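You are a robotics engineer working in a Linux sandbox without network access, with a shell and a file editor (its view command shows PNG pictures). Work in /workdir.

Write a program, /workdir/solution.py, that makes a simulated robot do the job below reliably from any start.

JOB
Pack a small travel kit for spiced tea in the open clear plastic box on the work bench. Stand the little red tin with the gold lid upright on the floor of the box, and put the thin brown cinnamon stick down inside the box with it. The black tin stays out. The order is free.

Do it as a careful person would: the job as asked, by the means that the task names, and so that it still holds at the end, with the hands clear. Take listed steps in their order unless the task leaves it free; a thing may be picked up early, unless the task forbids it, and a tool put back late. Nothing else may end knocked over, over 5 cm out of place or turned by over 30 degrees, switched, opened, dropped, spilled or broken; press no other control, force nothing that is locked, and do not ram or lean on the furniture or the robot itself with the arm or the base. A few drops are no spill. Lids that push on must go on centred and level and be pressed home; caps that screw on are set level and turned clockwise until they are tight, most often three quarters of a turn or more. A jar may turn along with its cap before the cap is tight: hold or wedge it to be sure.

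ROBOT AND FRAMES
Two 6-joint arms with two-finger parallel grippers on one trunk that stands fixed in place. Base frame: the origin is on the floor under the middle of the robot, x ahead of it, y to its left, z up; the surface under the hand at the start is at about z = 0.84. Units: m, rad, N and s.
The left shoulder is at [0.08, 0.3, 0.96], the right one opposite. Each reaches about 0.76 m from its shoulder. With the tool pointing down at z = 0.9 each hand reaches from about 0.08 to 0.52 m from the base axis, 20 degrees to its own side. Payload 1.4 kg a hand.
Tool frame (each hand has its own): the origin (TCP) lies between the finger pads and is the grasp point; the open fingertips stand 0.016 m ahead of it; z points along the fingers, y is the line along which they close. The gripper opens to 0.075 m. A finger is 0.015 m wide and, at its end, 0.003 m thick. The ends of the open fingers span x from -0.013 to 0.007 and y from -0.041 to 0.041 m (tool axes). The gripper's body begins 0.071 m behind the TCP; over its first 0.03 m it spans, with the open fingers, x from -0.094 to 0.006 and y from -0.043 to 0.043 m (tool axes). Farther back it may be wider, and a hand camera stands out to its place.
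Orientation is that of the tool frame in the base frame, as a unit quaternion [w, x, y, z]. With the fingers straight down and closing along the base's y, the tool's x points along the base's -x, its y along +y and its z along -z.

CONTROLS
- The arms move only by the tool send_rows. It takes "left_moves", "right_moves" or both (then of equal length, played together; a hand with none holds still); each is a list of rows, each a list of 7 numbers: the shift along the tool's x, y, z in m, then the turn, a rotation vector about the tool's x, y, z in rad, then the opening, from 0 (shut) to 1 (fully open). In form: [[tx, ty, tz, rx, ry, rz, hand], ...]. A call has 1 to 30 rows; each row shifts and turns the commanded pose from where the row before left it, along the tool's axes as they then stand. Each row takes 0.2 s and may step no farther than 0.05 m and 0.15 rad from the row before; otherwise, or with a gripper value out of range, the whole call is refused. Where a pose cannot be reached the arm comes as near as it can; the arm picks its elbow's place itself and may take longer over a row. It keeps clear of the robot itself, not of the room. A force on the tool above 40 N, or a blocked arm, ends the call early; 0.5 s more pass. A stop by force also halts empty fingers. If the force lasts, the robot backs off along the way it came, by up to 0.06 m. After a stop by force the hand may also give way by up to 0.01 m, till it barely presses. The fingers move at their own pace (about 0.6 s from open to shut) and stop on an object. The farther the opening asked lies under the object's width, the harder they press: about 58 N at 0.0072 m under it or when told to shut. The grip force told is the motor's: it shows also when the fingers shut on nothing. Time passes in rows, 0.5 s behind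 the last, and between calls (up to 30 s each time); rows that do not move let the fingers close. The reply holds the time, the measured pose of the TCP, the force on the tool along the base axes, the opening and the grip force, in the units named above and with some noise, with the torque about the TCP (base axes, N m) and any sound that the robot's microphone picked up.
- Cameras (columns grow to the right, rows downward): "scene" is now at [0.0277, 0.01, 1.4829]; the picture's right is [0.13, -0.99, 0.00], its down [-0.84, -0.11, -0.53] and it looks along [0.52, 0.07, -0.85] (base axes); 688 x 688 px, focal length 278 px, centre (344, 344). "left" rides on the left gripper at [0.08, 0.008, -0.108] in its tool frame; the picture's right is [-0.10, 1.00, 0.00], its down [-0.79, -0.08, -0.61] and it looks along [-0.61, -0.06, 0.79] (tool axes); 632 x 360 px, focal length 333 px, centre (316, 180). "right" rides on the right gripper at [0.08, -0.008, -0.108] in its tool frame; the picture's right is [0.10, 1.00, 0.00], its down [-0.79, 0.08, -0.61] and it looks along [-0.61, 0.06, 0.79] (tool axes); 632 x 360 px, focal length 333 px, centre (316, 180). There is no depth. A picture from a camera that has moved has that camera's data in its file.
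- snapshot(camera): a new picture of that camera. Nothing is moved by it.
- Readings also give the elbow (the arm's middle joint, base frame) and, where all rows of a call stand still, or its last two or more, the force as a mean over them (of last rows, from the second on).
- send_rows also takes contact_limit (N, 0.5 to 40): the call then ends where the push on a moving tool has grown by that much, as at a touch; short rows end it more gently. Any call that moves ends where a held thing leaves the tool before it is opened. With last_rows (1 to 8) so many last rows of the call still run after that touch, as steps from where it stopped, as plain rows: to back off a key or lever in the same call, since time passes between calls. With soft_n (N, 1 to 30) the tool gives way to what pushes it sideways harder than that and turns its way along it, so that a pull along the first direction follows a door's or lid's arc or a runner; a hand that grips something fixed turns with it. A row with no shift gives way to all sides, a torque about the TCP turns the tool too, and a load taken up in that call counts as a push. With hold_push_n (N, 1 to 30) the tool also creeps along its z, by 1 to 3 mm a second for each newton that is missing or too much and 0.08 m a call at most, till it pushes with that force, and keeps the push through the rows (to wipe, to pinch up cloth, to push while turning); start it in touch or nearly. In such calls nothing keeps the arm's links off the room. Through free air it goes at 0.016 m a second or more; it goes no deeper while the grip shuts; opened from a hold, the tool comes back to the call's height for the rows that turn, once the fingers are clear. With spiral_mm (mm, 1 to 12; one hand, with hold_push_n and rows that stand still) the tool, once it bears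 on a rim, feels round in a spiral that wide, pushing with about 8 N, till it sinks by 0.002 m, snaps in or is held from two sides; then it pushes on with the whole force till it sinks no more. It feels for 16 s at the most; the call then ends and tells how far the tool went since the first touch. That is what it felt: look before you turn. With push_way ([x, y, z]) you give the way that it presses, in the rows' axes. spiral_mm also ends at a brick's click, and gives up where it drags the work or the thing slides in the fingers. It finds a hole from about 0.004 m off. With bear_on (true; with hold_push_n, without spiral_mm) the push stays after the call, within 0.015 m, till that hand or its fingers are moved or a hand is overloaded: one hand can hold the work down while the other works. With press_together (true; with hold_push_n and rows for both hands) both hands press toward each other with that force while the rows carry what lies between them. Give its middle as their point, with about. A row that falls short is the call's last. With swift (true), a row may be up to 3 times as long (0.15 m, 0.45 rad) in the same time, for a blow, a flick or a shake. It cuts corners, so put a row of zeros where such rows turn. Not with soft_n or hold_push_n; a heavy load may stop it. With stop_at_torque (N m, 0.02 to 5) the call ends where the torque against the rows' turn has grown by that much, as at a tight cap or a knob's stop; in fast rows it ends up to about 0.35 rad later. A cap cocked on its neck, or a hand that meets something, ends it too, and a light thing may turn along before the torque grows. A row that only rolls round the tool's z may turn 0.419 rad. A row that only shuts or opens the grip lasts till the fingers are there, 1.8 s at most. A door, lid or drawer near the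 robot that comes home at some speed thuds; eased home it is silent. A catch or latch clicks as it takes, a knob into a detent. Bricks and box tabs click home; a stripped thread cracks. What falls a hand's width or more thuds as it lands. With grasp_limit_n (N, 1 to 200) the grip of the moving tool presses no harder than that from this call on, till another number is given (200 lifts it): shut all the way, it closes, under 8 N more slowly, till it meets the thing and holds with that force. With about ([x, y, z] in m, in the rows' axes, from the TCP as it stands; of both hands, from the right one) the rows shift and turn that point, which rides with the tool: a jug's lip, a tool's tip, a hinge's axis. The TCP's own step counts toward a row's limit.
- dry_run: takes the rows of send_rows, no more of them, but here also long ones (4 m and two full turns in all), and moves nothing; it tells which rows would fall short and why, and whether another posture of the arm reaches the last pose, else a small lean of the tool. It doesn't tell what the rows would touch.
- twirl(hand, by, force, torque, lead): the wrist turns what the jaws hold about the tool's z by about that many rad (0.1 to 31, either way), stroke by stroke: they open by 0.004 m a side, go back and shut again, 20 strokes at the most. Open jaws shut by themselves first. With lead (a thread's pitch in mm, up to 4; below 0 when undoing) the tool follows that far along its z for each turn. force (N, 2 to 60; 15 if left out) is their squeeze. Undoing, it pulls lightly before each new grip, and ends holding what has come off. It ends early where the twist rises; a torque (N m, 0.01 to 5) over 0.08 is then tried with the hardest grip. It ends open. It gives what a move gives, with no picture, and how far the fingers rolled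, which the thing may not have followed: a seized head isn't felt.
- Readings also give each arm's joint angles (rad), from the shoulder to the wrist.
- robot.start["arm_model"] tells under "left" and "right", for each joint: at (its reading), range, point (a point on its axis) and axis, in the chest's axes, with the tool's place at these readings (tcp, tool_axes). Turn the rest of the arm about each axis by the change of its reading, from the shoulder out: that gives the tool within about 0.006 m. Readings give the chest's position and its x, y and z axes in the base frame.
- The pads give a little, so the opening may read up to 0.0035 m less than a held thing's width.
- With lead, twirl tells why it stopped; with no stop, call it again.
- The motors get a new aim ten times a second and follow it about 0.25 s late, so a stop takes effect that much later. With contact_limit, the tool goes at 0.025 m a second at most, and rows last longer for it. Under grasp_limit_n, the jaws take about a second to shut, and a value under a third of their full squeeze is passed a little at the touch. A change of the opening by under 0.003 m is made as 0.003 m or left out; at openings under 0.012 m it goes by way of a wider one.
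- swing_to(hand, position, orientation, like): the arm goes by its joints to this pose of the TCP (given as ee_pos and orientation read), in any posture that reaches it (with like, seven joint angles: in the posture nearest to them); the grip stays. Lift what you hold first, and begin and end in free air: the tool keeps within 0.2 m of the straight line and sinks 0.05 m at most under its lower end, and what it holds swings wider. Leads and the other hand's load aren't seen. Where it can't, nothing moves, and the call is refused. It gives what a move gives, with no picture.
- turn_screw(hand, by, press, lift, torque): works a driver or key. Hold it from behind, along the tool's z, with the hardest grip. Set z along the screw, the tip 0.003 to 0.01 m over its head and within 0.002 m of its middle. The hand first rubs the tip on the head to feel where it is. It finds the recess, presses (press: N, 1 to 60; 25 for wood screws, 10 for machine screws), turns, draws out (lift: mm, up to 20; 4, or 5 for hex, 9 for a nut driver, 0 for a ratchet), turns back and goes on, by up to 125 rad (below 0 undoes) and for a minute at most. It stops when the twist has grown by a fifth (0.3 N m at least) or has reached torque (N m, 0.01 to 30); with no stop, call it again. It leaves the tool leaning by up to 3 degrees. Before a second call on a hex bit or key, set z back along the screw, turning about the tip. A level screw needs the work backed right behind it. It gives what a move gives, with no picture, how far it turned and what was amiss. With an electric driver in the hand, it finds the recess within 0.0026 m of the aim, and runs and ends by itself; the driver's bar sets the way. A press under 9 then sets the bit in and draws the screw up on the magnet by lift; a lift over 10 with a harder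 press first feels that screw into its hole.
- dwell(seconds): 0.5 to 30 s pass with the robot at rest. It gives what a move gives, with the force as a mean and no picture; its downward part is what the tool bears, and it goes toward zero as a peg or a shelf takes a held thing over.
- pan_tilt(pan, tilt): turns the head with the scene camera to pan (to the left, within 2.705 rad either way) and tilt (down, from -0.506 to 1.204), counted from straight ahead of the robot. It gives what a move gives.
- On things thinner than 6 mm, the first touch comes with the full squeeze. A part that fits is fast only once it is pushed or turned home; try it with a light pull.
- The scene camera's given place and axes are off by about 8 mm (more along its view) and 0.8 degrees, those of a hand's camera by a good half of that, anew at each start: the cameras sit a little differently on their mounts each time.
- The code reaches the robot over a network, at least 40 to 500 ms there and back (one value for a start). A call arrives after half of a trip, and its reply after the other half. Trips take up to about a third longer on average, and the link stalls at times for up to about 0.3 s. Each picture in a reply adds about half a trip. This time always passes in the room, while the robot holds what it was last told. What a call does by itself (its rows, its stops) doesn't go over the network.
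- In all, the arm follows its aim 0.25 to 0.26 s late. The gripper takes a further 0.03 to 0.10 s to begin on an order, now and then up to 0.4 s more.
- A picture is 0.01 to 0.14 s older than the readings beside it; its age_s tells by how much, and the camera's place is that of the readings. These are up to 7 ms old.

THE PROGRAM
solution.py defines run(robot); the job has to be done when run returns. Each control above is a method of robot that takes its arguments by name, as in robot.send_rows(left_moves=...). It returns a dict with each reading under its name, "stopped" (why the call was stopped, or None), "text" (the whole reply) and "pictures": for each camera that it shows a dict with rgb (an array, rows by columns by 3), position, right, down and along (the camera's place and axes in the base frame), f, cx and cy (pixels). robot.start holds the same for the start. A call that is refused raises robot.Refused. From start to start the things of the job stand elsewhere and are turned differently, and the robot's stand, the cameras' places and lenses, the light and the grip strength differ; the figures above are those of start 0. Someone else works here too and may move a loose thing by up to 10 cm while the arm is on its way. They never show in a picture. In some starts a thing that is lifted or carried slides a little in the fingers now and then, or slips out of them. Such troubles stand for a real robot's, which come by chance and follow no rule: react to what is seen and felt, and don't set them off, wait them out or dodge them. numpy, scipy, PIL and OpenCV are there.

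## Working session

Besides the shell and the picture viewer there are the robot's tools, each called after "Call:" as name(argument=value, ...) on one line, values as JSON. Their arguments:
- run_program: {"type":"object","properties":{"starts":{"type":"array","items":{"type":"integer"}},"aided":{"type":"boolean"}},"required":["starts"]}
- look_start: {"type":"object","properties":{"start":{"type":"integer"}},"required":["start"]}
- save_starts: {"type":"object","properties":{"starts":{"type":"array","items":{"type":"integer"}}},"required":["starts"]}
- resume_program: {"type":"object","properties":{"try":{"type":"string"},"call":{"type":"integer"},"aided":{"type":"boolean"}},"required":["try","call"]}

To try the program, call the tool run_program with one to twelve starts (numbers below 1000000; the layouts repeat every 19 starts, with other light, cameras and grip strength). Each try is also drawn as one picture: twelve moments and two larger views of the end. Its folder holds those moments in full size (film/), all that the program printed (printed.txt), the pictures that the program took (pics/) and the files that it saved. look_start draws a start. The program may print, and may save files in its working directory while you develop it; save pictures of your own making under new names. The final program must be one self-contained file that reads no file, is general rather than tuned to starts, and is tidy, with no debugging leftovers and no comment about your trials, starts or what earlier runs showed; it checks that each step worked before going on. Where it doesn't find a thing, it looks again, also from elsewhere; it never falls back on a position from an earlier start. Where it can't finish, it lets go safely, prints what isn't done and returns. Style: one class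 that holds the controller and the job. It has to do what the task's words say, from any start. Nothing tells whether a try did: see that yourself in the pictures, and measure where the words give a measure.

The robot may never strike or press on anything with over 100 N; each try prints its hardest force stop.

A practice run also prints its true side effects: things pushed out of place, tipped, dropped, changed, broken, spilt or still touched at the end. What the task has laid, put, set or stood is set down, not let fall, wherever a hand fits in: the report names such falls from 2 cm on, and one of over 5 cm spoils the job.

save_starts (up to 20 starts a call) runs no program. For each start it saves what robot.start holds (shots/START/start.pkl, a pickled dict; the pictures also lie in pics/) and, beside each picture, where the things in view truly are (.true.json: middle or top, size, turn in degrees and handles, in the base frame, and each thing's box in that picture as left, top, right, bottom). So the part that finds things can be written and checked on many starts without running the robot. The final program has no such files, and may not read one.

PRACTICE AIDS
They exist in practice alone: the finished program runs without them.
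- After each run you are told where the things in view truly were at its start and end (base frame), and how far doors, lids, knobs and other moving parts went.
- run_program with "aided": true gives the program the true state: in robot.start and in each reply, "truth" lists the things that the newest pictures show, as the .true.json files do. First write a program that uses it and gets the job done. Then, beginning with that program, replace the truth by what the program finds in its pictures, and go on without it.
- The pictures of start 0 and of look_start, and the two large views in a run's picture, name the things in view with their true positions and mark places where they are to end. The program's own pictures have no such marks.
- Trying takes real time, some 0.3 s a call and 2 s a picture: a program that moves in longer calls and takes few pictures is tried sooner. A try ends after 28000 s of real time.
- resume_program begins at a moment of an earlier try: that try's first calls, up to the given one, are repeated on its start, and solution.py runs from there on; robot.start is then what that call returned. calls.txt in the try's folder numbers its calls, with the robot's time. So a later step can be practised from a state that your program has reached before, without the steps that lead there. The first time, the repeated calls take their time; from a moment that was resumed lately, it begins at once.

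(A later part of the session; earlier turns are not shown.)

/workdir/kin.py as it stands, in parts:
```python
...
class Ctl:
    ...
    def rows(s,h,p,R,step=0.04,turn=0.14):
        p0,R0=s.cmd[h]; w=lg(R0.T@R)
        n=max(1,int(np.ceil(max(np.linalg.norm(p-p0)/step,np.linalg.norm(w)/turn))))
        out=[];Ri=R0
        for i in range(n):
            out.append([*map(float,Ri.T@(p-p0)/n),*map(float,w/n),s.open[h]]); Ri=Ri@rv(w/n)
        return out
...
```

View /workdir/v/a.png

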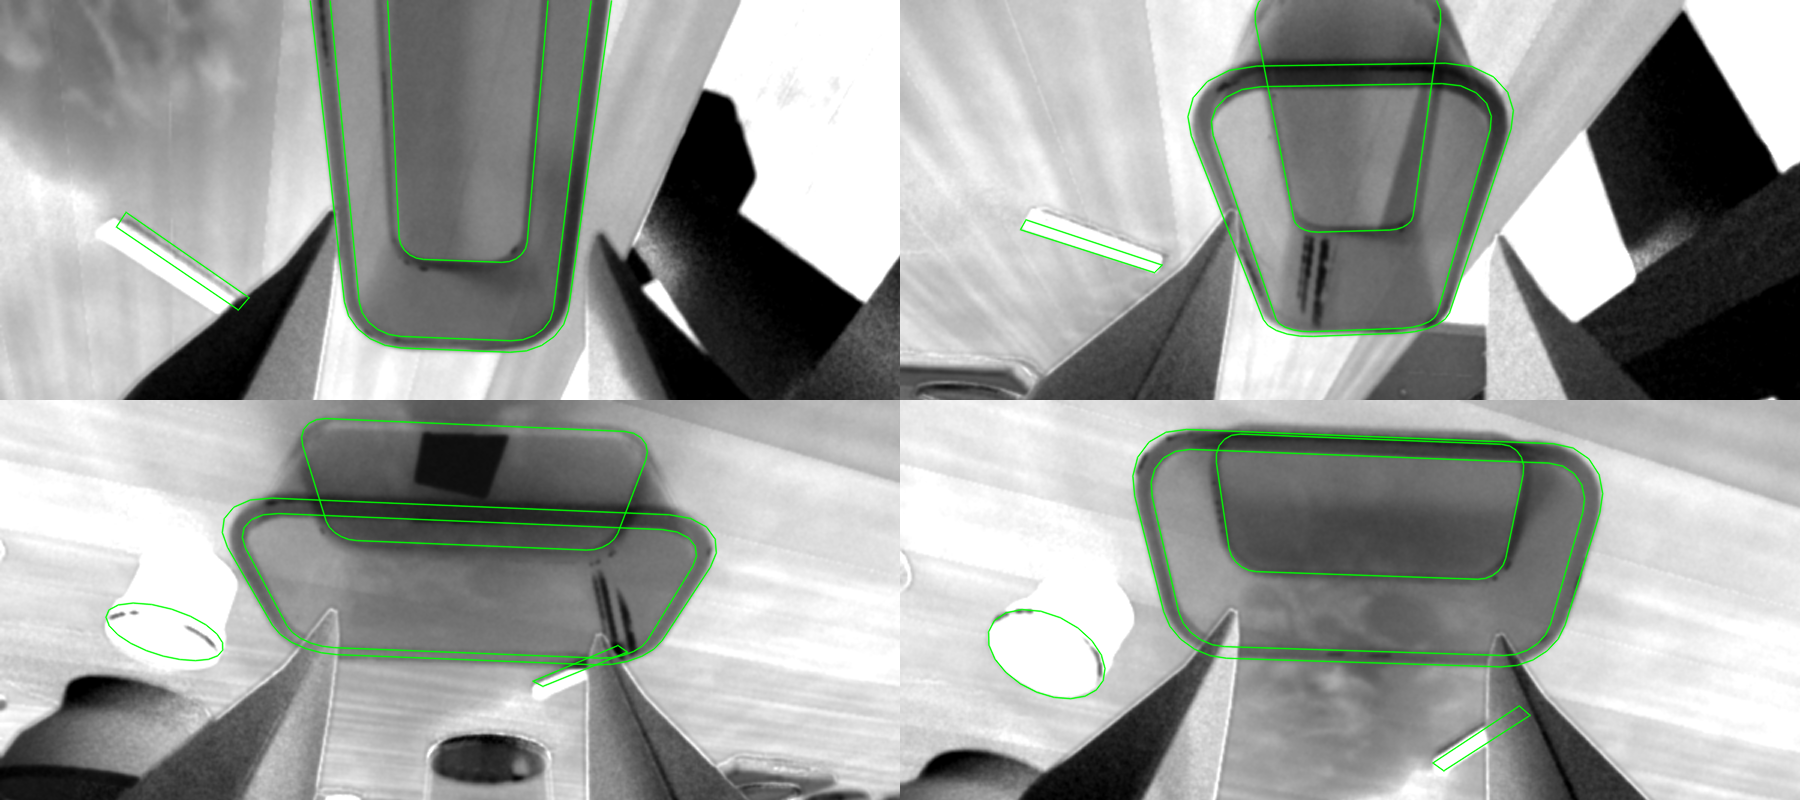

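```bash
cd /workdir; cat > aid.py <<'E'
import itertools, pickle
import numpy as np
from scipy.spatial.transform import Rotation

BENCH = 0.84
RIM, FLOOR = 0.061, 0.004
TIN_H, TIN_R, LID_R, LID_H = 0.045, 0.0225, 0.0255, 0.011
STICK_L, STICK_R = 0.07, 0.0055
OPEN = 0.075
UP = np.array([0., 0., 1.])
HANDS = ("left", "right")

def turn(v): return Rotation.from_rotvec(v).as_matrix()
def spin(axis, angle): return turn(np.multiply.outer(angle, np.eye(3)[axis]))
def rotvec(R): return Rotation.from_matrix(R).as_rotvec()
def tool(yaw, tilt, side=0.0): return spin(2, yaw) @ spin(0, side) @ spin(1, np.pi - tilt)
def grid(*axes): return np.array(list(itertools.product(*axes)), float).T
def rad(*d): return np.radians(d)

def hand_points(width):
    h = np.array([0, .01, .02, .028, .036, .045, .053, .06, .08])
    front = np.interp(h, [0, .01, .034, .045, .055, .06], [-.004, -.013, -.038, -.053, -.073, -.094])
    thick = np.interp(h, [0, .027, .035, .08], [.002, .007, .010, .030])
    fingers = [(.007 + k * (f - .007), s * (width / 2 + t), .016 - z)
               for z, f, t in zip(h, front, thick) for k in (0, .5, 1) for s in (-1, 1)]
    body = [(x, y, -.075) for x in (-.094, -.045, .006) for y in (-.055, 0, .055)]
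    camera = [(x, y, z) for x, z in ((.075, -.09), (.1, -.11), (.04, -.1)) for y in (-.02, .02)]
    return np.array(fingers), np.array(body + camera)

def load_points(kind):
    if kind == "tin":
        a = np.arange(16) * np.pi / 8
        return np.vstack([np.c_[r * np.cos(a), r * np.sin(a), z + 0 * a] for r, z in ((TIN_R, 0), (LID_R, TIN_H))])
    return np.array([(x, y, 0) for x in np.linspace(-STICK_L / 2, STICK_L / 2, 7) for y in (-STICK_R, STICK_R)])

def box_gap(box, P, inside):
    L = (P - box["at"]) @ spin(2, box["yaw"])
    grow = 0.007 * np.clip(L[..., 2] / RIM, 0, 1)
    e = np.abs(L[..., :2]) - [0.0565, 0.0205]
    d = np.linalg.norm(np.maximum(e, 0), axis=-1) + np.minimum(e.max(-1), 0) - 0.012 - grow
    return corner_gap(-d if inside else d - 0.006, L[..., 2] - RIM)

def tin_gap(tin, P):
    L = P - tin["at"]
    return corner_gap(np.hypot(L[..., 0], L[..., 1]) - LID_R, L[..., 2] - TIN_H)

def corner_gap(a, b): return np.hypot(np.maximum(a, 0), np.maximum(b, 0)) + np.minimum(np.maximum(a, b), 0)

class Packer:
    def __init__(self, robot):
        self.robot, self.reading = robot, robot.start
        self.chain, self.aim, self.opening = {}, {}, {h: 1.0 for h in HANDS}
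        self.things = {}; self.log = []
        chest, axes = np.array(robot.start["chest position"]), np.array(robot.start["chest axes"]).T
        for hand in HANDS:
            m, k = robot.start["arm_model"][hand], [0, 1, 3, 4, 5, 6]
            self.chain[hand] = dict(at=np.array(m["at"])[k], range=np.array(m["range"])[k],
                point=np.array(m["point"])[k] @ axes.T + chest, axis=np.array(m["axis"])[k] @ axes.T,
                tcp=axes @ m["tcp"] + chest, R=Rotation.from_matrix(axes @ np.array(m["tool_axes"]).T).as_matrix())
            self.aim[hand] = self.pose(hand)

    def pose(self, hand):
        return np.array(self.reading[hand + "_ee_pos"]), Rotation.from_quat(np.roll(self.reading[hand + "_orientation"], -1)).as_matrix()

    def forward(self, hand, q):
        c = self.chain[hand]; p, R = c["tcp"], c["R"]
        for i in range(5, -1, -1):
            r = turn(c["axis"][i] * (q[i] - c["at"][i])); p, R = r @ (p - c["point"][i]) + c["point"][i], r @ R
        return p, R

    def inverse(self, hand, p, R):
        c = self.chain[hand]; sign = np.sign(c["axis"][0][2])
        w = p + R @ [-0.044, 0, -0.1663] - [*c["point"][0][:2], c["point"][1][2]]
        az = np.arctan2(w[..., 1], w[..., 0])
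        M = spin(2, -az) @ R
        pitch = np.arctan2(-M[..., 2, 2], M[..., 0, 2])
        M = spin(1, -pitch) @ M
        yaw, roll = np.arcsin(np.clip(M[..., 1, 2], -1, 1)), np.arctan2(-M[..., 2, 1], -M[..., 2, 0])
        r, h = np.hypot(w[..., 0], w[..., 1]) - 0.02 - 0.074 * np.cos(pitch), w[..., 2] + 0.074 * np.sin(pitch)
        upper, fore = 0.264, np.hypot(0.245, 0.06)
        cos = (r * r + h * h - upper ** 2 - fore ** 2) / (2 * upper * fore)
        bend = np.arccos(np.clip(cos, -1, 1))
        shoulder = np.arctan2(r, h) - np.arctan2(fore * np.sin(bend), upper + fore * np.cos(bend))
        elbow = bend + np.arctan2(0.06, 0.245)
        q = np.stack([sign * az, shoulder, elbow, pitch - shoulder - elbow + np.pi / 2, np.pi / 2 - sign * yaw, -sign * roll], -1)
        room = np.minimum(q - c["range"][:, 0], c["range"][:, 1] - q).min(-1)
        return q, np.minimum(room, 2 * (0.97 - cos))

    def send(self, hand, poses, **options):
        p0, R0 = self.aim[hand]; rows = []
        for p, R in poses:
            w = rotvec(R0.T @ R)
            n = int(max(np.linalg.norm(p - p0) / 0.03, np.linalg.norm(w) / 0.12)) + 1
            rows += [[*((R0 @ turn(w * i / n)).T @ (p - p0) / n).tolist(), *(w / n).tolist(), self.opening[hand]] for i in range(n)]
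            p0, R0 = p, R
        for i in range(0, len(rows), 30):
            self.reading = self.robot.send_rows(**{hand + "_moves": rows[i:i + 30]}, **options)
            if self.reading["stopped"]:
                print("STOP", self.reading["stopped"], self.pose(hand)[0], 'aim', p0)
                self.aim[hand] = self.pose(hand); return False
        self.aim[hand] = p0, R0
        return True

    def move(self, hand, p, R, tolerance=0.0012, **kw):
        self.send(hand, [(p, R)], **kw); return self.settle(hand, p, R, tolerance)

    def settle(self, hand, p, R, tolerance=0.0012):
        e=[]
        for _ in range(4):
            at, A = self.pose(hand); e.append(np.round((at-p)*1e3,1).tolist())
            if np.linalg.norm(p - at) < tolerance: break
            self.send(hand, [(self.aim[hand][0] + p - at, self.aim[hand][1])])
        print('  settle',e)

    def travel(self, hand, p, R):
        q0, q1 = self.inverse(hand, *self.aim[hand])[0], self.inverse(hand, p, R)[0]
        n = int(np.abs((q1 - q0) * [2, 2, 2, 1, 1, 1]).max() / 0.12) + 2
        poses = [self.forward(hand, q0 + (q1 - q0) * (1 - np.cos(np.pi * i / n)) / 2) for i in range(1, n)]
        return self.send(hand, poses + [(p, R)])

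    def grip(self, hand, width, **options):
        self.opening[hand] = float(np.clip(width / OPEN, 0, 1))
        self.send(hand, [self.aim[hand]], **options)

    def leaned(self, hand, p, R):
        out = p - self.chain[hand]["point"][0]
        axis = np.cross(out, UP); axis /= np.linalg.norm(axis)
        Rs = turn(np.outer(rad(*range(0, 50, 2)), axis)) @ R
        room = self.inverse(hand, p, Rs)[1]
        return p, Rs[np.argmax(np.minimum(room, 0.06))]

    def park(self, hand):
        p, R = self.pose(hand)
        if p[2] < BENCH + 0.13: self.send(hand, [self.leaned(hand, np.r_[p[:2], BENCH + 0.14], R)])
        base = self.chain[hand]["point"][0]; az = np.sign(base[1]) * 1.0
        self.travel(hand, np.r_[base[:2] + 0.25 * np.array([np.cos(az), np.sin(az)]), BENCH + 0.17], tool(az, 0.35))

    # planning
    def pad(self, kind, tilt):
        rise = 0.0135 if kind == "tin" else 0.002
        return np.array([0.0015 - rise * np.sin(0.4), 0, 0.016 - rise * np.cos(0.4)])

    def clearance(self, p, R, width, inside, others, things):
        fingers, body = [np.einsum("nij,kj->nki", R, x) + p[:, None] for x in hand_points(width)]
        gap = np.minimum(box_gap(things["box"], fingers, inside).min(1), box_gap(things["box"], body, False).min(1))
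        gap = np.minimum(gap, body[..., 2].min(1) - BENCH)
        for name in others:
            gap = np.minimum(gap, tin_gap(things[name], np.concatenate([fingers, body], 1)).min(1))
        return gap

    def plan_pick(self, kind, hand, tilt, things):
        t = things[kind]
        if kind == "tin":
            yaw, side, skew = grid(rad(*range(-180, 180, 10)), [0], [0]); centre = t["at"] + UP * (TIN_H - LID_H / 2); width = 0.07
        else:
            yaw, side, skew = grid(t["yaw"] + rad(0, 180), rad(0, -6, 6, -12, 12), rad(0, -12, 12, -24, 24)); centre = t["at"]; width = 0.04
        R = tool(yaw + skew, tilt, side); p = centre - R @ self.pad(kind, tilt)
        others = [n for n in ("tin", "black") if n != kind and n in things]
        gap = np.min([self.clearance(p - d * R[:, :, 2], R, width, False, others, things) for d in (0, 0.03, 0.06)], 0)
        room = np.min([self.inverse(hand, p - d * R[:, :, 2], R)[1] for d in (0, 0.04)], 0)
        radial = centre - self.chain[hand]["point"][0]
        score = 100 * np.minimum(gap - 0.02, 0) + 4 * np.minimum(room - 0.2, 0) - 10 * (room < 0.02) - 10 * (gap < 0) - 4 * np.abs(side) - 1.5 * np.abs(skew) + 0.1 * np.cos(yaw - np.arctan2(radial[1], radial[0]))
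        i = score.argmax()
        return dict(score=score[i], p=p[i], R=R[i], gap=gap[i], room=room[i], yaw=yaw[i] + skew[i], side=side[i], skew=skew[i], width=width)

    def plan_place(self, kind, hand, held, things, end=None):
        box = things["box"]
        if kind == "tin":
            a, b, yaw, side = grid(end * np.array([0.03, 0.033, 0.036]), [0], rad(*range(-180, 180, 10)), [0]); z = FLOOR; width = 0.055
        else:
            far = -np.sign(((things["tin"]["at"] - box["at"]) @ spin(2, box["yaw"]))[0])
            a, b, yaw, side = grid(far * np.arange(0.024, 0.04, 0.002), [-0.005, 0, 0.005], np.add.outer(rad(0, 180), rad(*range(-36, 37, 9))).ravel(), rad(0, -7, 7)); z = FLOOR + STICK_R; width = 0.016
        at = box["at"] + np.c_[a, b, z + 0 * a] @ spin(2, box["yaw"]).T
        O = spin(2, box["yaw"] + yaw) @ spin(0, side)
        R = O @ held["R"].T; p = at - R @ held["at"]
        load = np.einsum("nij,kj->nki", O, load_points(kind)) + at[:, None]
        others = [n for n in ("tin", "black") if n != kind and n in things]
        gap = np.minimum(self.clearance(p, R, width, True, others, things), box_gap(box, load, True).min(1) + 0.001)
        if kind == "stick": gap = np.minimum(gap, tin_gap(things["tin"], load).min(1) - 0.001)
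        room = self.inverse(hand, p, R)[1]; high = self.inverse(hand, p + UP * 0.06, R)[1]
        score = 250 * np.minimum(gap - 0.008, 0) + 4 * np.minimum(room - 0.2, 0) + 2 * np.minimum(high - 0.05, 0) - 10 * (room < 0.02) - 2 * np.abs(side)
        if kind == "tin": score += 200 * (np.abs(a) - 0.036)
        i = score.argmax()
        return dict(score=score[i], p=p[i], R=R[i], at=at[i], gap=gap[i], room=room[i], high=high[i], a=a[i], b=b[i], yaw=yaw[i], side=side[i])

    def held(self, kind, tilt):
        R = tool(0, tilt).T
        return dict(R=R, at=self.pad(kind, tilt) - (R @ UP * (TIN_H - LID_H / 2) if kind == "tin" else 0))

    def plan(self, kind, things, end=None):
        plans = []
        for hand, tilt in itertools.product(HANDS, rad(12, 17, 22, 27, 32, 37, 42)):
            pick = self.plan_pick(kind, hand, tilt, things)
            place = self.plan_place(kind, hand, self.held(kind, tilt), things, end)
            plans.append(dict(hand=hand, tilt=tilt, pick=pick, place=place, end=end, score=pick["score"] + place["score"] - 1.5 * abs(tilt - 0.38)))
        return max(plans, key=lambda x: x["score"])

    def plan_tin(self, things):
        plans = [self.plan("tin", things, end) for end in (-1, 1)]
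        for x in plans:
            x["next"] = self.plan("stick", {**things, "tin": dict(at=x["place"]["at"])})
        return max(plans, key=lambda x: x["score"] + x["next"]["score"])

def describe(x):
    a,b=x['pick'],x['place']; d=lambda v:int(round(np.degrees(v)))
    return f"{x['hand'][0]} tilt {d(x['tilt'])} sc {x['score']:.1f} | pick gap {a['gap']*1e3:.0f} room {a['room']:.2f} yaw {d(a['yaw'])} sd {d(a['side'])} sk {d(a['skew'])} | place gap {b['gap']*1e3:.1f} room {b['room']:.2f} {b['high']:.2f} a {b['a']*1e3:.0f} b {b['b']*1e3:.0f} yaw {d(b['yaw'])} sd {d(b['side'])}"

def from_truth(truth,things):
    for t in truth if isinstance(truth,list) else truth['things']:
        k={'rooibos tea caddy':'tin','black tea caddy':'black','food box':'box','cinnamon stick':'stick'}.get(t['name'])
        if k and 'centre' in t:
            c=np.array(t['centre'])
            if k!='stick': c[2]=t['foot_top_z'][0]
            things[k]=dict(at=c,yaw=np.radians(t['yaw']+(90 if k=='stick' else 0)),tilt=t.get('tilt'))
    return things
E
cat > t5.py <<'E'
from aid import *
import json,time
class R: pass
for s in range(19):
    r=R(); r.start=pickle.load(open(f'shots/{s}/start.pkl','rb')); P=Packer(r)
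    if s==0:
        for h in HANDS:
            q=P.chain[h]['at']+np.random.uniform(-.4,.4,6); print(np.abs(P.inverse(h,*P.forward(h,q))[0]-q).max())
    th=from_truth(json.load(open(f'shots/{s}/pics/000_scene.true.json')),{})
    if s==0: th['stick']=dict(at=np.array([.45,.368,.846]),yaw=np.radians(30))
    if 'stick' not in th: continue
    t=time.time(); x=P.plan_tin(th); print(s,describe(x),'\n    ',describe(x['next']),round(time.time()-t,1))
E
python3 t5.py
```

```text
0.00019346610080939186
9.606027942754558e-05
0 l tilt 37 sc -1.8 | pick gap 46 room 0.35 yaw -30 sd 0 sk 0 | place gap 2.0 room 0.66 0.34 a 36 b 0 yaw 70 sd 0 
     l tilt 22 sc -0.4 | pick gap 75 room 0.88 yaw 30 sd 0 sk 0 | place gap 5.9 room 0.61 0.30 a -26 b 5 yaw 27 sd 0 1.1
1 r tilt 32 sc -1.3 | pick gap 22 room 0.34 yaw 10 sd 0 sk 0 | place gap 3.7 room 0.80 0.47 a -36 b 0 yaw 110 sd 0 
     l tilt 22 sc -0.5 | pick gap 28 room 0.19 yaw 267 sd 0 sk 0 | place gap 5.9 room 0.68 0.37 a 30 b 5 yaw 27 sd 0 1.1
2 r tilt 22 sc -0.8 | pick gap 22 room 0.69 yaw 0 sd 0 sk 0 | place gap 6.8 room 0.92 0.69 a 33 b 0 yaw 80 sd 0 
     r tilt 22 sc -0.9 | pick gap 34 room 0.20 yaw 331 sd 6 sk 0 | place gap 5.9 room 0.65 0.43 a -30 b 5 yaw 27 sd 0 0.9
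3 r tilt 27 sc -0.9 | pick gap 35 room 0.95 yaw 20 sd 0 sk 0 | place gap 6.8 room 0.51 0.16 a -33 b 0 yaw -100 sd 0 
     l tilt 22 sc -1.0 | pick gap 20 room 0.71 yaw 36 sd -6 sk 0 | place gap 5.9 room 0.34 0.03 a 30 b -5 yaw 207 sd 0 1.1
4 r tilt 22 sc -0.8 | pick gap 44 room 0.78 yaw 0 sd 0 sk 0 | place gap 6.8 room 0.90 0.67 a 33 b 0 yaw -80 sd 0 
     r tilt 22 sc -0.4 | pick gap 23 room 0.69 yaw 421 sd 0 sk 0 | place gap 5.9 room 0.84 0.62 a -30 b -5 yaw -27 sd 0 1.1
5 r tilt 17 sc -1.5 | pick gap 39 room 0.61 yaw 20 sd 0 sk 0 | place gap 2.4 room 0.36 0.01 a 36 b 0 yaw -180 sd 0 
     l tilt 22 sc -0.8 | pick gap 44 room 0.81 yaw -67 sd 0 sk 0 | place gap 5.9 room 0.20 -0.11 a -30 b 5 yaw 153 sd 0 1.1
6 l tilt 22 sc -0.9 | pick gap 36 room 0.18 yaw -30 sd 0 sk 0 | place gap 6.8 room 0.93 0.70 a 33 b 0 yaw -80 sd 0 
     l tilt 22 sc -0.6 | pick gap 45 room 0.18 yaw 264 sd 0 sk 0 | place gap 5.9 room 0.66 0.44 a -30 b -5 yaw -27 sd 0 1.1
7 r tilt 22 sc -0.8 | pick gap 37 room 0.59 yaw 20 sd 0 sk 0 | place gap 6.8 room 0.31 0.05 a -33 b 0 yaw 100 sd 0 
     l tilt 22 sc -1.2 | pick gap 70 room 0.19 yaw -57 sd 6 sk 0 | place gap 4.9 room 0.34 0.09 a 32 b 5 yaw 27 sd 0 1.1
8 r tilt 27 sc -0.9 | pick gap 38 room 0.84 yaw 10 sd 0 sk 0 | place gap 6.8 room 0.46 0.12 a -33 b 0 yaw -100 sd 0 
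     l tilt 22 sc -0.4 | pick gap 75 room 0.88 yaw 360 sd 0 sk 0 | place gap 5.9 room 0.47 0.16 a 30 b -5 yaw 207 sd 0 1.1
9 l tilt 27 sc -1.0 | pick gap 35 room 0.19 yaw -30 sd 0 sk 0 | place gap 6.8 room 0.78 0.55 a 33 b 0 yaw 80 sd 0 
     l tilt 22 sc -0.4 | pick gap 75 room 0.83 yaw -20 sd 0 sk 0 | place gap 5.9 room 0.55 0.33 a -30 b -5 yaw -27 sd 0 1.0
11 r tilt 27 sc -0.9 | pick gap 38 room 0.91 yaw 10 sd 0 sk 0 | place gap 6.8 room 0.47 0.13 a 33 b 0 yaw 80 sd 0 
     l tilt 22 sc -0.4 | pick gap 21 room 0.87 yaw -52 sd 0 sk 0 | place gap 5.9 room 0.91 0.70 a -30 b -5 yaw -27 sd 0 1.1
12 r tilt 22 sc -0.8 | pick gap 39 room 0.69 yaw 10 sd 0 sk 0 | place gap 6.8 room 0.62 0.36 a 33 b 0 yaw 80 sd 0 
     l tilt 22 sc -0.8 | pick gap 30 room 0.21 yaw -15 sd 0 sk 0 | place gap 5.9 room 0.20 -0.11 a -30 b -5 yaw -27 sd 0 1.1
13 l tilt 22 sc -0.8 | pick gap 42 room 0.54 yaw -20 sd 0 sk 0 | place gap 6.8 room 0.43 0.07 a -33 b 0 yaw 100 sd 0 
     l tilt 22 sc -0.4 | pick gap 75 room 0.83 yaw 11 sd 0 sk 0 | place gap 5.9 room 0.52 0.30 a 30 b -5 yaw 207 sd 0 1.0
14 r tilt 22 sc -0.8 | pick gap 37 room 0.73 yaw 20 sd 0 sk 0 | place gap 6.8 room 0.40 0.04 a 33 b 0 yaw -80 sd 0 
     l tilt 22 sc -0.8 | pick gap 30 room 0.38 yaw 250 sd 0 sk 0 | place gap 4.9 room 0.53 0.27 a -32 b -5 yaw 207 sd 0 1.0
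15 r tilt 22 sc -0.9 | pick gap 20 room 0.55 yaw 50 sd 0 sk 0 | place gap 6.8 room 0.35 0.02 a 33 b 0 yaw 80 sd 0 
     r tilt 22 sc -0.5 | pick gap 43 room 0.50 yaw 341 sd 0 sk 0 | place gap 5.9 room 0.80 0.58 a -30 b -5 yaw -27 sd 0 1.1
16 l tilt 27 sc -0.9 | pick gap 51 room 0.41 yaw -50 sd 0 sk 0 | place gap 6.8 room 0.93 0.71 a -33 b 0 yaw 100 sd 0 
     l tilt 22 sc -0.5 | pick gap 53 room 0.54 yaw 274 sd 0 sk 0 | place gap 5.9 room 0.85 0.63 a 30 b 5 yaw 153 sd 0 1.1
17 r tilt 22 sc -0.8 | pick gap 44 room 0.78 yaw 0 sd 0 sk 0 | place gap 6.8 room 0.67 0.44 a 33 b 0 yaw 80 sd 0 
     l tilt 27 sc -1.3 | pick gap 40 room 0.95 yaw 322 sd 0 sk 0 | place gap 3.7 room 0.24 -0.06 a -28 b 5 yaw 27 sd 0 1.0
18 r tilt 37 sc -2.1 | pick gap 32 room 1.14 yaw 20 sd 0 sk 0 | place gap 1.0 room 0.55 0.24 a -36 b 0 yaw -180 sd 0 
     l tilt 22 sc -0.7 | pick gap 17 room 0.41 yaw 401 sd 0 sk 0 | place gap 5.9 room 0.39 0.08 a 28 b 5 yaw 153 sd 0 1.0
```

```bash
cd /workdir; cat > solution.py <<'E'
import sys
sys.path.insert(0,'/workdir')
from aid import *
np.set_printoptions(precision=4,suppress=True)
class A(Packer):
    def snap(self,cam,tag):
        r=self.robot.snapshot(camera=cam); from_truth(r['truth'],self.things)
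        self.log.append(dict(tag=tag,cam=cam,pic=r['pictures'][cam],truth=from_truth(r['truth'],{}),reading={k:v for k,v in self.reading.items() if k not in('pictures','truth')}))
    def show(self,t,h):
        r=self.reading; print(t,r['time_s'],self.pose(h)[0],'lag',np.round((self.pose(h)[0]-self.aim[h][0])*1e3,1),r[h+'_force'],r[h+'_gripper_width'],r[h+'_finger_force'])
    def lower(self,h,p,R,depth):
        p0=self.aim[h][0]
        for i in range(1,int(depth/0.003)+1):
            self.send(h,[(self.aim[h][0]-UP*0.003,R)]); self.show('   dn',h)
            if self.pose(h)[0][2]-self.aim[h][0][2]>0.009: break
    def do(self,kind,x):
        h=x['hand']; k=x['pick']; print(kind,describe(x)); p,R=k['p'],k['R']
        self.opening[h]=1.0
        self.travel(h,*self.leaned(h,p-0.11*R[:,2],R)); self.send(h,[self.aim[h]]); self.snap(h,kind+'_far')
        t0=self.things[kind]['at']; k=self.plan_pick(kind,h,x['tilt'],self.things); p,R=k['p'],k['R']
        self.move(h,*self.leaned(h,p-0.05*R[:,2],R)); self.snap(h,kind+'_near')
        k=self.plan_pick(kind,h,x['tilt'],self.things); p,R=k['p'],k['R']
        self.grip(h,k['width'])
        if kind=='tin': self.move(h,p,R)
        else:
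            self.move(h,p+UP*0.012,R)
            self.send(h,[(self.aim[h][0]-UP*0.03,R)],contact_limit=5); self.show('touch',h); print(self.reading['text'][:300])
            self.send(h,[self.aim[h]]); self.show('still',h)
        self.snap(h,kind+'_down')
        self.grip(h,0,grasp_limit_n=20); self.show('grip',h)
        self.send(h,[self.aim[h]]); self.show('grip',h)
        self.snap(h,kind+'_shut')
        self.send(h,[self.leaned(h,p-0.1*R[:,2],R)]); self.show('lift',h); self.snap(h,kind+'_lifted')
        held=self.held(kind,x['tilt'])
        k=self.plan_place(kind,h,held,self.things,x['end']); p,R=k['p'],k['R']
        look=self.things['box']['at']+UP*0.03-R[:,2]*0.11
        self.travel(h,*self.leaned(h,look,R)); self.send(h,[self.aim[h]]); self.snap(h,kind+'_boxfar')
        k=self.plan_place(kind,h,held,self.things,x['end']); p,R=k['p'],k['R']
        self.move(h,*self.leaned(h,p+UP*0.075,R)); self.snap(h,kind+'_boxnear')
        self.move(h,p+UP*0.015,R); self.snap(h,kind+'_boxin')
        self.lower(h,p,R,0.033)
        self.snap(h,kind+'_boxdown')
        self.send(h,[(self.aim[h][0]+UP*0.005,R)]); self.show('ease',h)
        self.grip(h,self.reading[h+'_gripper_width']+0.008); self.show('open',h)
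        self.send(h,[self.leaned(h,p+UP*0.075,R)]); self.show('up',h)
        self.travel(h,*self.leaned(h,look,R)); self.grip(h,OPEN); self.snap(h,kind+'_after')
        self.park(h); self.snap('scene',kind+'_scene')
    def go(self):
        for h in HANDS: self.park(h)
        self.robot.pan_tilt(pan=0,tilt=0.95); self.snap('scene','scene')
        self.do('tin',self.plan_tin(self.things))
        self.do('stick',self.plan('stick',self.things))
def run(robot):
    a=A(robot)
    try: a.go()
    finally: pickle.dump(dict(start=robot.start,log=a.log),open('log.pkl','wb'))
E
```

```text
(no output)
```

Call:
run_program(starts=[2], aided=true)

```text
start 2: the program ran to its end; ended at 129 s after 102 calls; force stops 0; side effects: none; picture: runs/006_start2/film.png
truly, at the start (base frame, m): rooibos tea caddy middle [0.54, -0.326, 0.861], turned 90.0 degrees; food box top [0.449, -0.195, 0.844], turned -77.0 degrees; cinnamon stick middle [0.572, -0.09, 0.846], turned 61.0 degrees; food box middle [0.449, -0.195, 0.87], turned -77.0 degrees; lid middle [0.54, -0.326, 0.88], turned 90.0 degrees; coffee bean jar middle [0.73, 0.4, 0.89], turned -90.0 degrees; soda flask middle [0.75, 0.315, 0.93], turned -90.0 degrees; soda siphon stand middle [0.768, 0.18, 0.995], turned -90.0 degrees; granite mortar middle [0.73, -0.4, 0.878], turned -90.0 degrees; pestle middle [0.75, -0.285, 0.912], turned 90.0 degrees; garlic clove middle [0.7, -0.511, 0.847], turned 120.0 degrees
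truly, at the end (base frame, m): rooibos tea caddy middle [0.461, -0.23, 0.865], turned 94.0 degrees; food box top [0.448, -0.199, 0.844], turned -76.0 degrees; cinnamon stick middle [0.441, -0.174, 0.85], turned 163.0 degrees; food box middle [0.448, -0.199, 0.87], turned -76.0 degrees; lid middle [0.54, -0.436, 0.88], turned 90.0 degrees; black tea caddy middle [0.54, -0.436, 0.861], turned 90.0 degrees; lid middle [0.461, -0.23, 0.884], turned 94.0 degrees; coffee mill crank middle [0.58, 0.598, 0.996], turned to -0.0 degrees (shut 0.0, open 360.0)
truly, parts that move: soda sealing head turns from 0 (shut) to 80 (open) degrees: 0.2 at the start, 0.2 to 0.2 on the way, 0.2 at the end; coffee mill crank turns from 0 (shut) to 360 (open) degrees: -0 at the start, -0 to -0 on the way, -0 at the end; vacuum canister lid turns from 0 (shut) to 100 (open) degrees: -0 at the start, -0 to -0 on the way, -0 at the end; vacuum canister pump slides from 0 (shut) to 40 (open) mm: -0 at the start, -0 to -0 on the way, -0 at the end; nutcracker ram slides from -2 (shut) to 38 (open) mm: 0 at the start, 0 to 0 on the way, 0 at the end; air release button slides from 0 (shut) to 3 (open) mm: -0 at the start, -0 to -0 on the way, -0 at the end
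 51.0 [ 0.4529 -0.2274  0.8819] lag [0.8 0.4 5.8] [-0.1, 0.3, 2.0] 0.0499 17.5
   dn 51.9 [ 0.4541 -0.227   0.8805] lag [2.  0.8 7.4] [0.9, 0.8, 2.4] 0.0499 17.3
   dn 52.8 [ 0.455  -0.2266  0.8799] lag [2.9 1.2 9.8] [0.2, 0.0, 3.4] 0.0499 17.5
ease 53.9 [ 0.455  -0.2267  0.8802] lag [2.9 1.1 5.1] [2.8, 0.8, 2.5] 0.0499 16.5
open 55.0 [ 0.4546 -0.2268  0.88  ] lag [2.5 1.  4.9] [0.3, -0.1, 0.9] 0.0577 0.0
up 56.3 [ 0.4504 -0.2277  0.954 ] lag [-1.2 -0.3 -6.4] [-1.4, -0.8, -3.2] 0.0577 0.1
stick r tilt 22 sc -1.1 | pick gap 36 room 0.20 yaw 331 sd 6 sk 0 | place gap 5.1 room 0.75 0.53 a -30 b 5 yaw 153 sd 0
  settle [[0.8, 0.1, 8.5], [-1.5, -0.9, -6.1], [1.8, 0.4, 3.9], [-0.3, -0.3, -3.6]]
  settle [[-1.5, -1.0, 3.8], [-0.1, -0.4, 1.5], [0.9, 0.2, 1.1], [1.3, 0.2, -3.8]]
STOP stopped in row 1 (right hand): the force on the tool changed by as much as was asked; the commanded pose now lies on the row's line, as far along as the tool got [ 0.567  -0.0895  0.8629] aim [ 0.5665 -0.0879  0.8388]
touch 89.7 [ 0.567  -0.0895  0.8629] lag [0. 0. 0.] [13.2, 6.0, 1.4] 0.0387 0.3
time_s: 89.7
left_ee_pos: [0.1952, 0.5088, 1.0087]
left_orientation: [0.15, -0.472, 0.865, 0.083]
left_force: [0.5, -0.1, 0.3]
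left_moment: [0.0, 0.03, 0.01]
left_gripper_width: 0.075
left_finger_force: 0.0
left_joint angles: [-0.995, -0.232, 0.0, 1.911, 1.119, 1.574, 0.003]
left_elbow: [0.0379, 0.2
still 90.6 [ 0.5667 -0.0892  0.8626] lag [-0.3  0.3 -0.3] [7.2, 3.1, 1.9] 0.0387 0.1
grip 93.8 [ 0.5651 -0.0898  0.863 ] lag [-1.9 -0.3  0.1] [-9.7, -4.6, -1.5] 0.0099 32.5
grip 94.6 [ 0.5652 -0.0898  0.8632] lag [-1.8 -0.3  0.3] [-4.5, -1.5, -0.7] 0.0099 32.2
lift 96.5 [ 0.5296 -0.0778  0.9457] lag [-0.2  1.5 -5.8] [5.0, 2.0, -0.3] 0.0099 32.4
  settle [[0.1, 0.2, 8.0], [0.5, 0.5, -0.3]]
  settle [[1.9, 1.5, 9.4], [-0.2, 0.6, -0.8]]
   dn 110.0 [ 0.4441 -0.1726  0.8733] lag [1.5 2.1 7.8] [0.8, -0.4, 2.4] 0.0099 32.4
   dn 110.9 [ 0.4445 -0.1727  0.871 ] lag [1.9 2.  8.5] [0.3, 0.5, 1.2] 0.0099 32.7
   dn 111.8 [ 0.4441 -0.1723  0.8671] lag [1.5 2.4 7.6] [-3.4, -1.8, 2.0] 0.0099 32.6
   dn 112.7 [ 0.4441 -0.1725  0.8639] lag [1.5 2.2 7.4] [1.7, -0.6, 2.0] 0.0099 32.7
   dn 113.6 [ 0.4445 -0.1724  0.8634] lag [1.9 2.3 9.9] [0.7, -1.5, 4.4] 0.0099 32.7
ease 114.8 [ 0.4444 -0.1726  0.8636] lag [1.8 2.1 5.1] [-2.8, -1.1, 0.5] 0.0099 32.4
open 115.9 [ 0.4444 -0.1725  0.8636] lag [1.8 2.2 5.1] [0.4, -0.5, 2.1] 0.018 0.0
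up 117.1 [ 0.4415 -0.1734  0.9319] lag [-3.1 -0.2 -6. ] [-1.1, -0.3, -4.0] 0.018 0.1
```

```bash
cd /workdir; head -32 runs/006_start2/printed.txt | cut -c1-220; ls runs/006_start2; cat > lv.py <<'E'
import sys,pickle,cv2,numpy as np
# lv.py run cols scale [tags]
L=pickle.load(open(sys.argv[1]+'/log.pkl','rb'))['log']; cols=int(sys.argv[2]); sc=float(sys.argv[3]); ims=[]
for i,e in enumerate(L):
    if sys.argv[4:] and not any(t in e['tag'] or t==str(i) for t in sys.argv[4:]): continue
    im=e['pic']['rgb'][:,:,::-1]
    if e['cam']=='scene': im=cv2.resize(im[230:470,133:555],(632,360),interpolation=cv2.INTER_CUBIC)
    im=cv2.resize(im,None,fx=sc,fy=sc,interpolation=cv2.INTER_AREA)
    cv2.putText(im,f"{i} {e['tag']}",(3,im.shape[0]-6),0,0.5,(255,255,0),1); ims.append(im)
while len(ims)%cols: ims.append(np.zeros_like(ims[0]))
cv2.imwrite('v/a.png',np.vstack([np.hstack(ims[i:i+cols]) for i in range(0,len(ims),cols)]))
E
python3 lv.py runs/006_start2 4 0.72
```

```text
tin r tilt 22 sc -0.8 | pick gap 22 room 0.69 yaw 0 sd 0 sk 0 | place gap 6.8 room 0.92 0.69 a 33 b 0 yaw 80 sd 0
  settle [[2.3, -2.4, 7.2], [-1.9, -0.7, -5.3], [-1.7, 1.2, -2.4], [-0.4, 0.7, 0.5]]
  settle [[0.3, -0.5, 8.9], [-0.6, -0.1, -0.9]]
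grip 30.5 [ 0.5333 -0.3259  0.8766] lag [-1.6 -0.4  4.1] [4.2, -0.7, 0.8] 0.0499 16.6
grip 31.4 [ 0.5332 -0.326   0.8764] lag [-1.7 -0.5  3.9] [1.6, -1.3, 2.1] 0.0499 17.5
lift 33.1 [ 0.495  -0.3254  0.9651] lag [-2.7  0.6 -9. ] [-6.3, 0.4, -4.9] 0.0499 16.9
  settle [[-4.6, -0.9, 0.0], [1.6, 0.1, 0.0], [1.6, 0.4, 0.2], [1.2, 0.2, -0.3]]
  settle [[-0.5, 0.4, 3.3], [0.4, -0.1, 1.1]]
   dn 45.6 [ 0.4518 -0.2275  0.899 ] lag [-0.3  0.3  4.9] [0.3, 0.7, 1.8] 0.0499 16.5
   dn 46.5 [ 0.4523 -0.2274  0.8954] lag [0.2 0.4 4.3] [0.0, 0.0, 0.9] 0.0499 17.1
   dn 47.4 [ 0.452  -0.2274  0.8932] lag [-0.1  0.4  5.1] [-0.6, 0.3, 1.0] 0.0499 17.2
   dn 48.3 [ 0.4521 -0.2272  0.8896] lag [-0.   0.6  4.5] [-0.4, 0.5, 0.8] 0.0499 17.2
   dn 49.2 [ 0.4517 -0.2275  0.8872] lag [-0.4  0.3  5.1] [0.4, 0.7, 2.8] 0.0499 16.9
   dn 50.1 [ 0.4519 -0.2274  0.8833] lag [-0.2  0.4  4.2] [0.5, 0.5, 1.8] 0.0499 17.3
   dn 51.0 [ 0.4529 -0.2274  0.8819] lag [0.8 0.4 5.8] [-0.1, 0.3, 2.0] 0.0499 17.5
   dn 51.9 [ 0.4541 -0.227   0.8805] lag [2.  0.8 7.4] [0.9, 0.8, 2.4] 0.0499 17.3
   dn 52.8 [ 0.455  -0.2266  0.8799] lag [2.9 1.2 9.8] [0.2, 0.0, 3.4] 0.0499 17.5
ease 53.9 [ 0.455  -0.2267  0.8802] lag [2.9 1.1 5.1] [2.8, 0.8, 2.5] 0.0499 16.5
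open 55.0 [ 0.4546 -0.2268  0.88  ] lag [2.5 1.  4.9] [0.3, -0.1, 0.9] 0.0577 0.0
up 56.3 [ 0.4504 -0.2277  0.954 ] lag [-1.2 -0.3 -6.4] [-1.4, -0.8, -3.2] 0.0577 0.1
stick r tilt 22 sc -1.1 | pick gap 36 room 0.20 yaw 331 sd 6 sk 0 | place gap 5.1 room 0.75 0.53 a -30 b 5 yaw 153 sd 0
  settle [[0.8, 0.1, 8.5], [-1.5, -0.9, -6.1], [1.8, 0.4, 3.9], [-0.3, -0.3, -3.6]]
  settle [[-1.5, -1.0, 3.8], [-0.1, -0.4, 1.5], [0.9, 0.2, 1.1], [1.3, 0.2, -3.8]]
STOP stopped in row 1 (right hand): the force on the tool changed by as much as was asked; the commanded pose now lies on the row's line, as far along as the tool got [ 0.567  -0.0895  0.8629] aim [ 0.5665 -0.0879  0.838
touch 89.7 [ 0.567  -0.0895  0.8629] lag [0. 0. 0.] [13.2, 6.0, 1.4] 0.0387 0.3
time_s: 89.7
left_ee_pos: [0.1952, 0.5088, 1.0087]
left_orientation: [0.15, -0.472, 0.865, 0.083]
left_force: [0.5, -0.1, 0.3]
left_moment: [0.0, 0.03, 0.01]
left_gripper_width: 0.075
left_finger_force: 0.0
calls.txt
film
film.png
log.pkl
pics
printed.txt
solution.py
```

View /workdir/v/a.png

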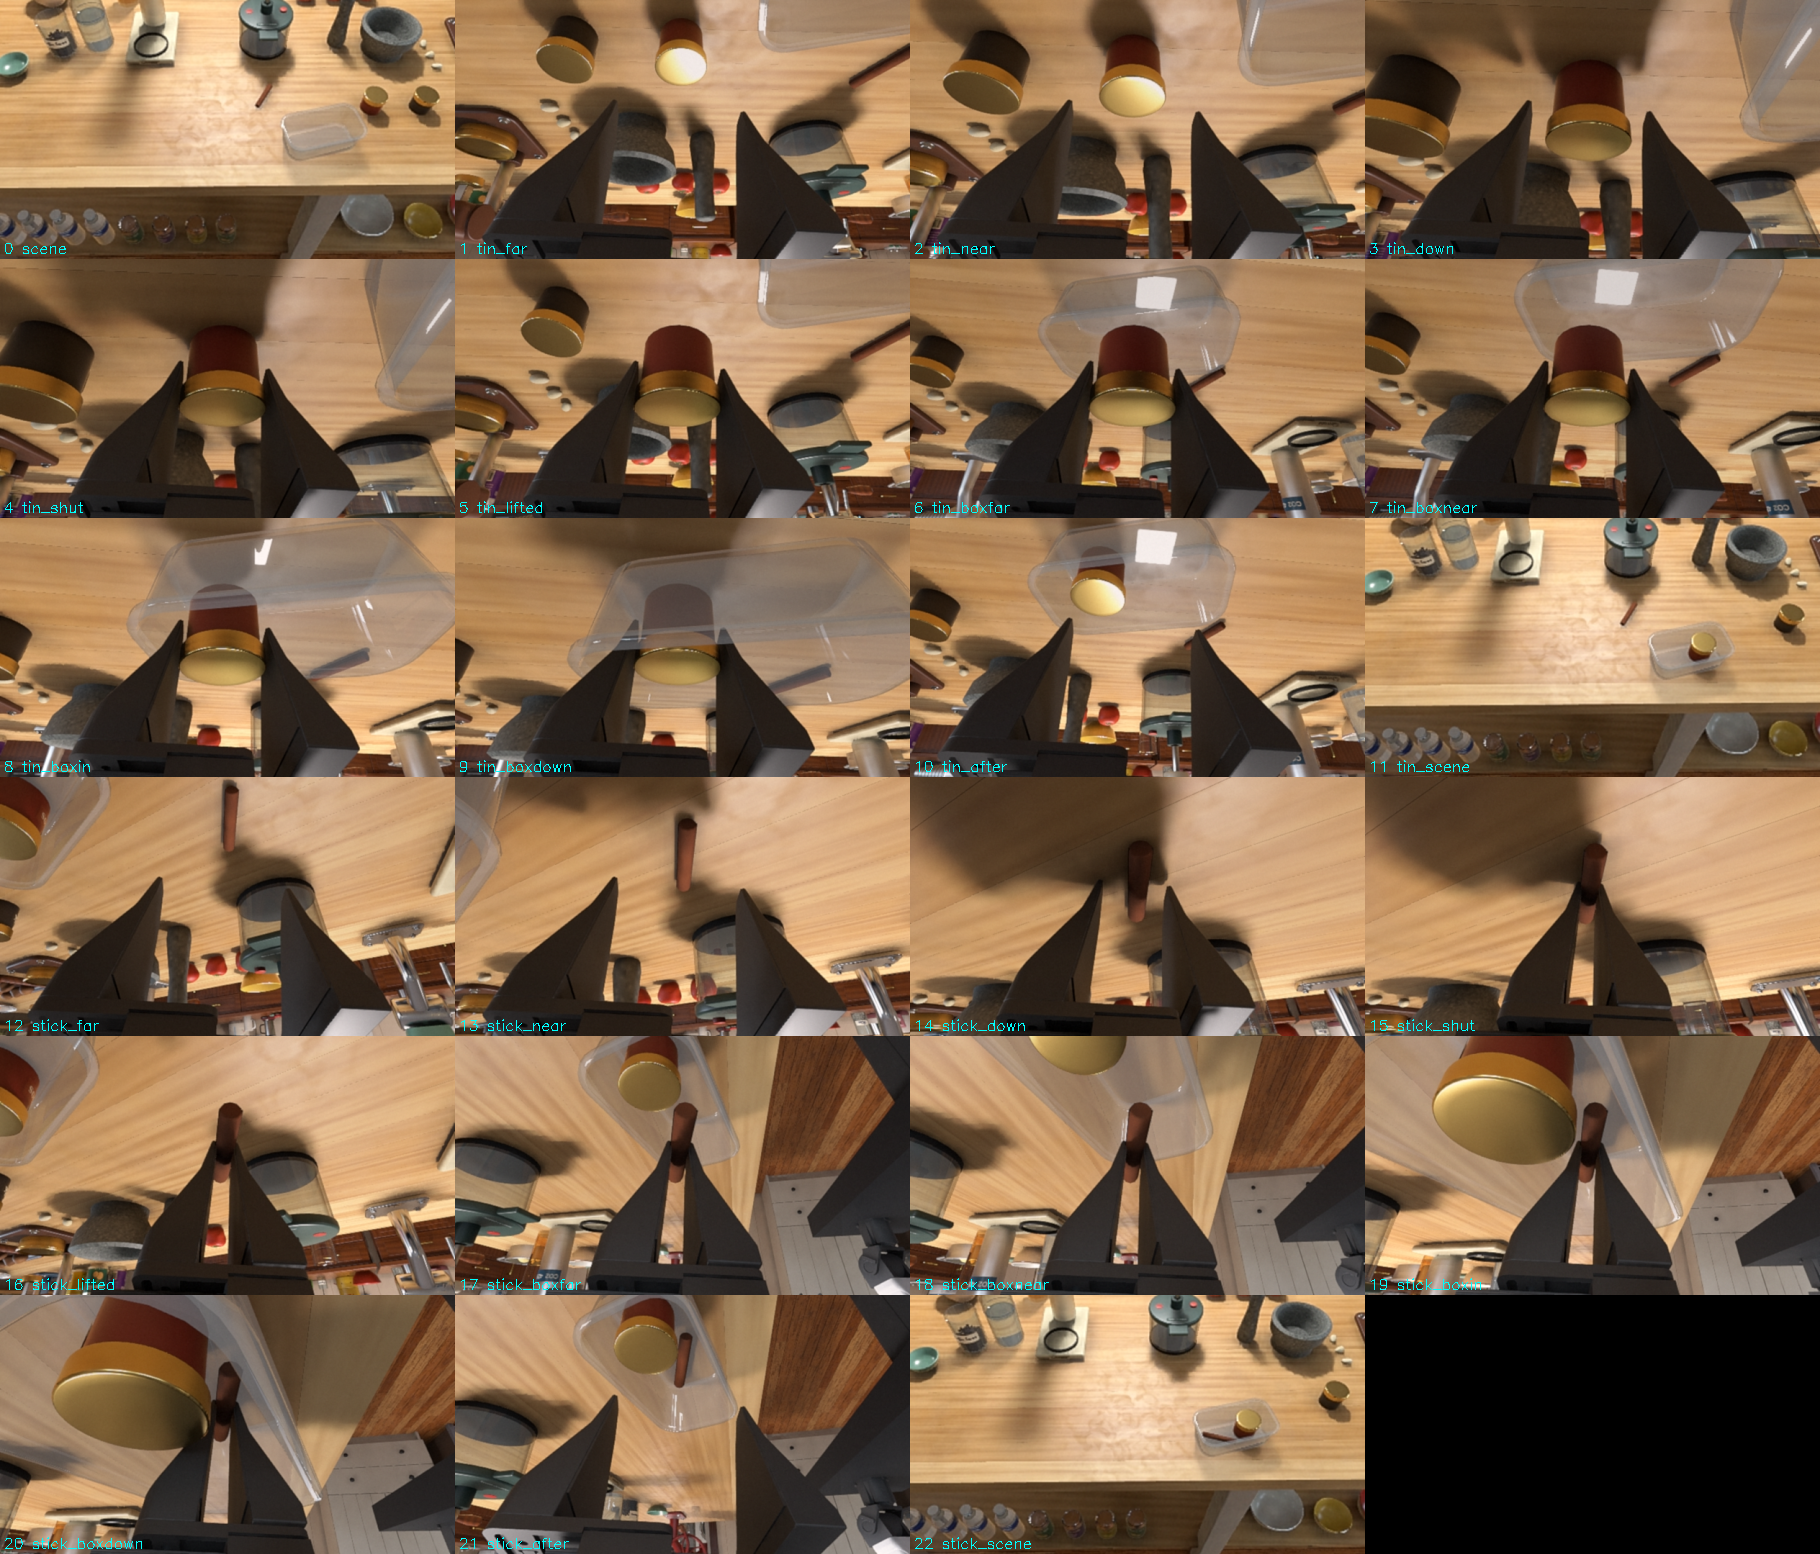

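```bash
cd /workdir; python3 - <<'E'
s=open('aid.py').read()
a=s.index("    def move(self"); b=s.index("    def travel(")
s=s[:a]+'''    def move(self, hand, p, R, weight=(1,1,1), tolerance=0.0012):
        self.send(hand, [(p, R)] * 3)
        e=[]
        for _ in range(6):
            miss = (p - self.pose(hand)[0]) * weight; e.append(np.round(-miss*1e3,1).tolist())
            if np.linalg.norm(miss) < tolerance: break
            self.send(hand, [(self.aim[hand][0] + np.clip(0.7 * miss, -0.004, 0.004), R)] * 2)
        print('  settle',e)

'''+s[b:]
s=s.replace("import itertools, pickle\n","import itertools, pickle\n_f=[]\ndef print(*a):\n    if not _f: _f.append(open('log.txt','w'))\n    _f[0].write(' '.join(map(str,a))+'\\n'); _f[0].flush()\n")
open('aid.py','w').write(s)
s=open('solution.py').read()
s=s.replace("self.move(h,*self.leaned(h,p-0.05*R[:,2],R))","self.move(h,*self.leaned(h,p-0.05*R[:,2],R),(1,1,.1),0.003)")
s=s.replace("self.move(h,p+UP*0.012,R)\n            self.send(h,[(self.aim[h][0]-UP*0.03,R)],contact_limit=5); self.show('touch',h); print(self.reading['text'][:300])","self.move(h,p+UP*0.008,R,(1,1,.1))\n            self.lower(h,p,R,0.04)")
s=s.replace("self.move(h,*self.leaned(h,p+UP*0.075,R))","self.move(h,*self.leaned(h,p+UP*0.08,R),(1,1,.1),0.002)").replace("self.move(h,p+UP*0.015,R); self.snap(h,kind+'_boxin')","self.move(h,p+UP*0.012,R,(1,1,.1))")
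s=s.replace("""            self.send(h,[(self.aim[h][0]-UP*0.003,R)]); self.show('   dn',h)
            if self.pose(h)[0][2]-self.aim[h][0][2]>0.009: break""","""            self.send(h,[(self.aim[h][0]-UP*0.003,R)]); z.append(self.pose(h)[0][2]); f.append(self.reading[h+'_force'][2])
            if len(z)>3 and z[-4]-z[-1]<0.0025: break
        print('  lower',np.round((np.array(z)-p[2])*1e3,1),f); self.show('  low',h)""").replace("p0=self.aim[h][0]\n","z=[self.pose(h)[0][2]]; f=[]\n").replace("self.lower(h,p,R,0.033)","self.lower(h,p,R,0.045)")
s=s.replace("self.send(h,[self.aim[h]]); self.snap","self.send(h,[self.aim[h]]*2); self.snap").replace("r=self.robot.snapshot(camera=cam); from_truth(r['truth'],self.things)","""r=self.robot.snapshot(camera=cam); old=dict(self.things); from_truth(r['truth'],self.things)
        for k in old:
            d=self.things[k]['at']-old[k]['at']
            if np.linalg.norm(d)>0.004 and (k not in tag or 'far' in tag[-4:] or 'box' not in tag): print('   >>',tag,k,'moved',d,self.things[k]['tilt'])
        print('   @',tag,self.reading['time_s'],self.reading.get(cam+'_gripper_width'))""").replace("        self.snap(h,kind+'_boxdown')\n","").replace("        self.snap(h,kind+'_shut')\n","")
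open('solution.py','w').write(s)
E
```

```text
(no output)
```

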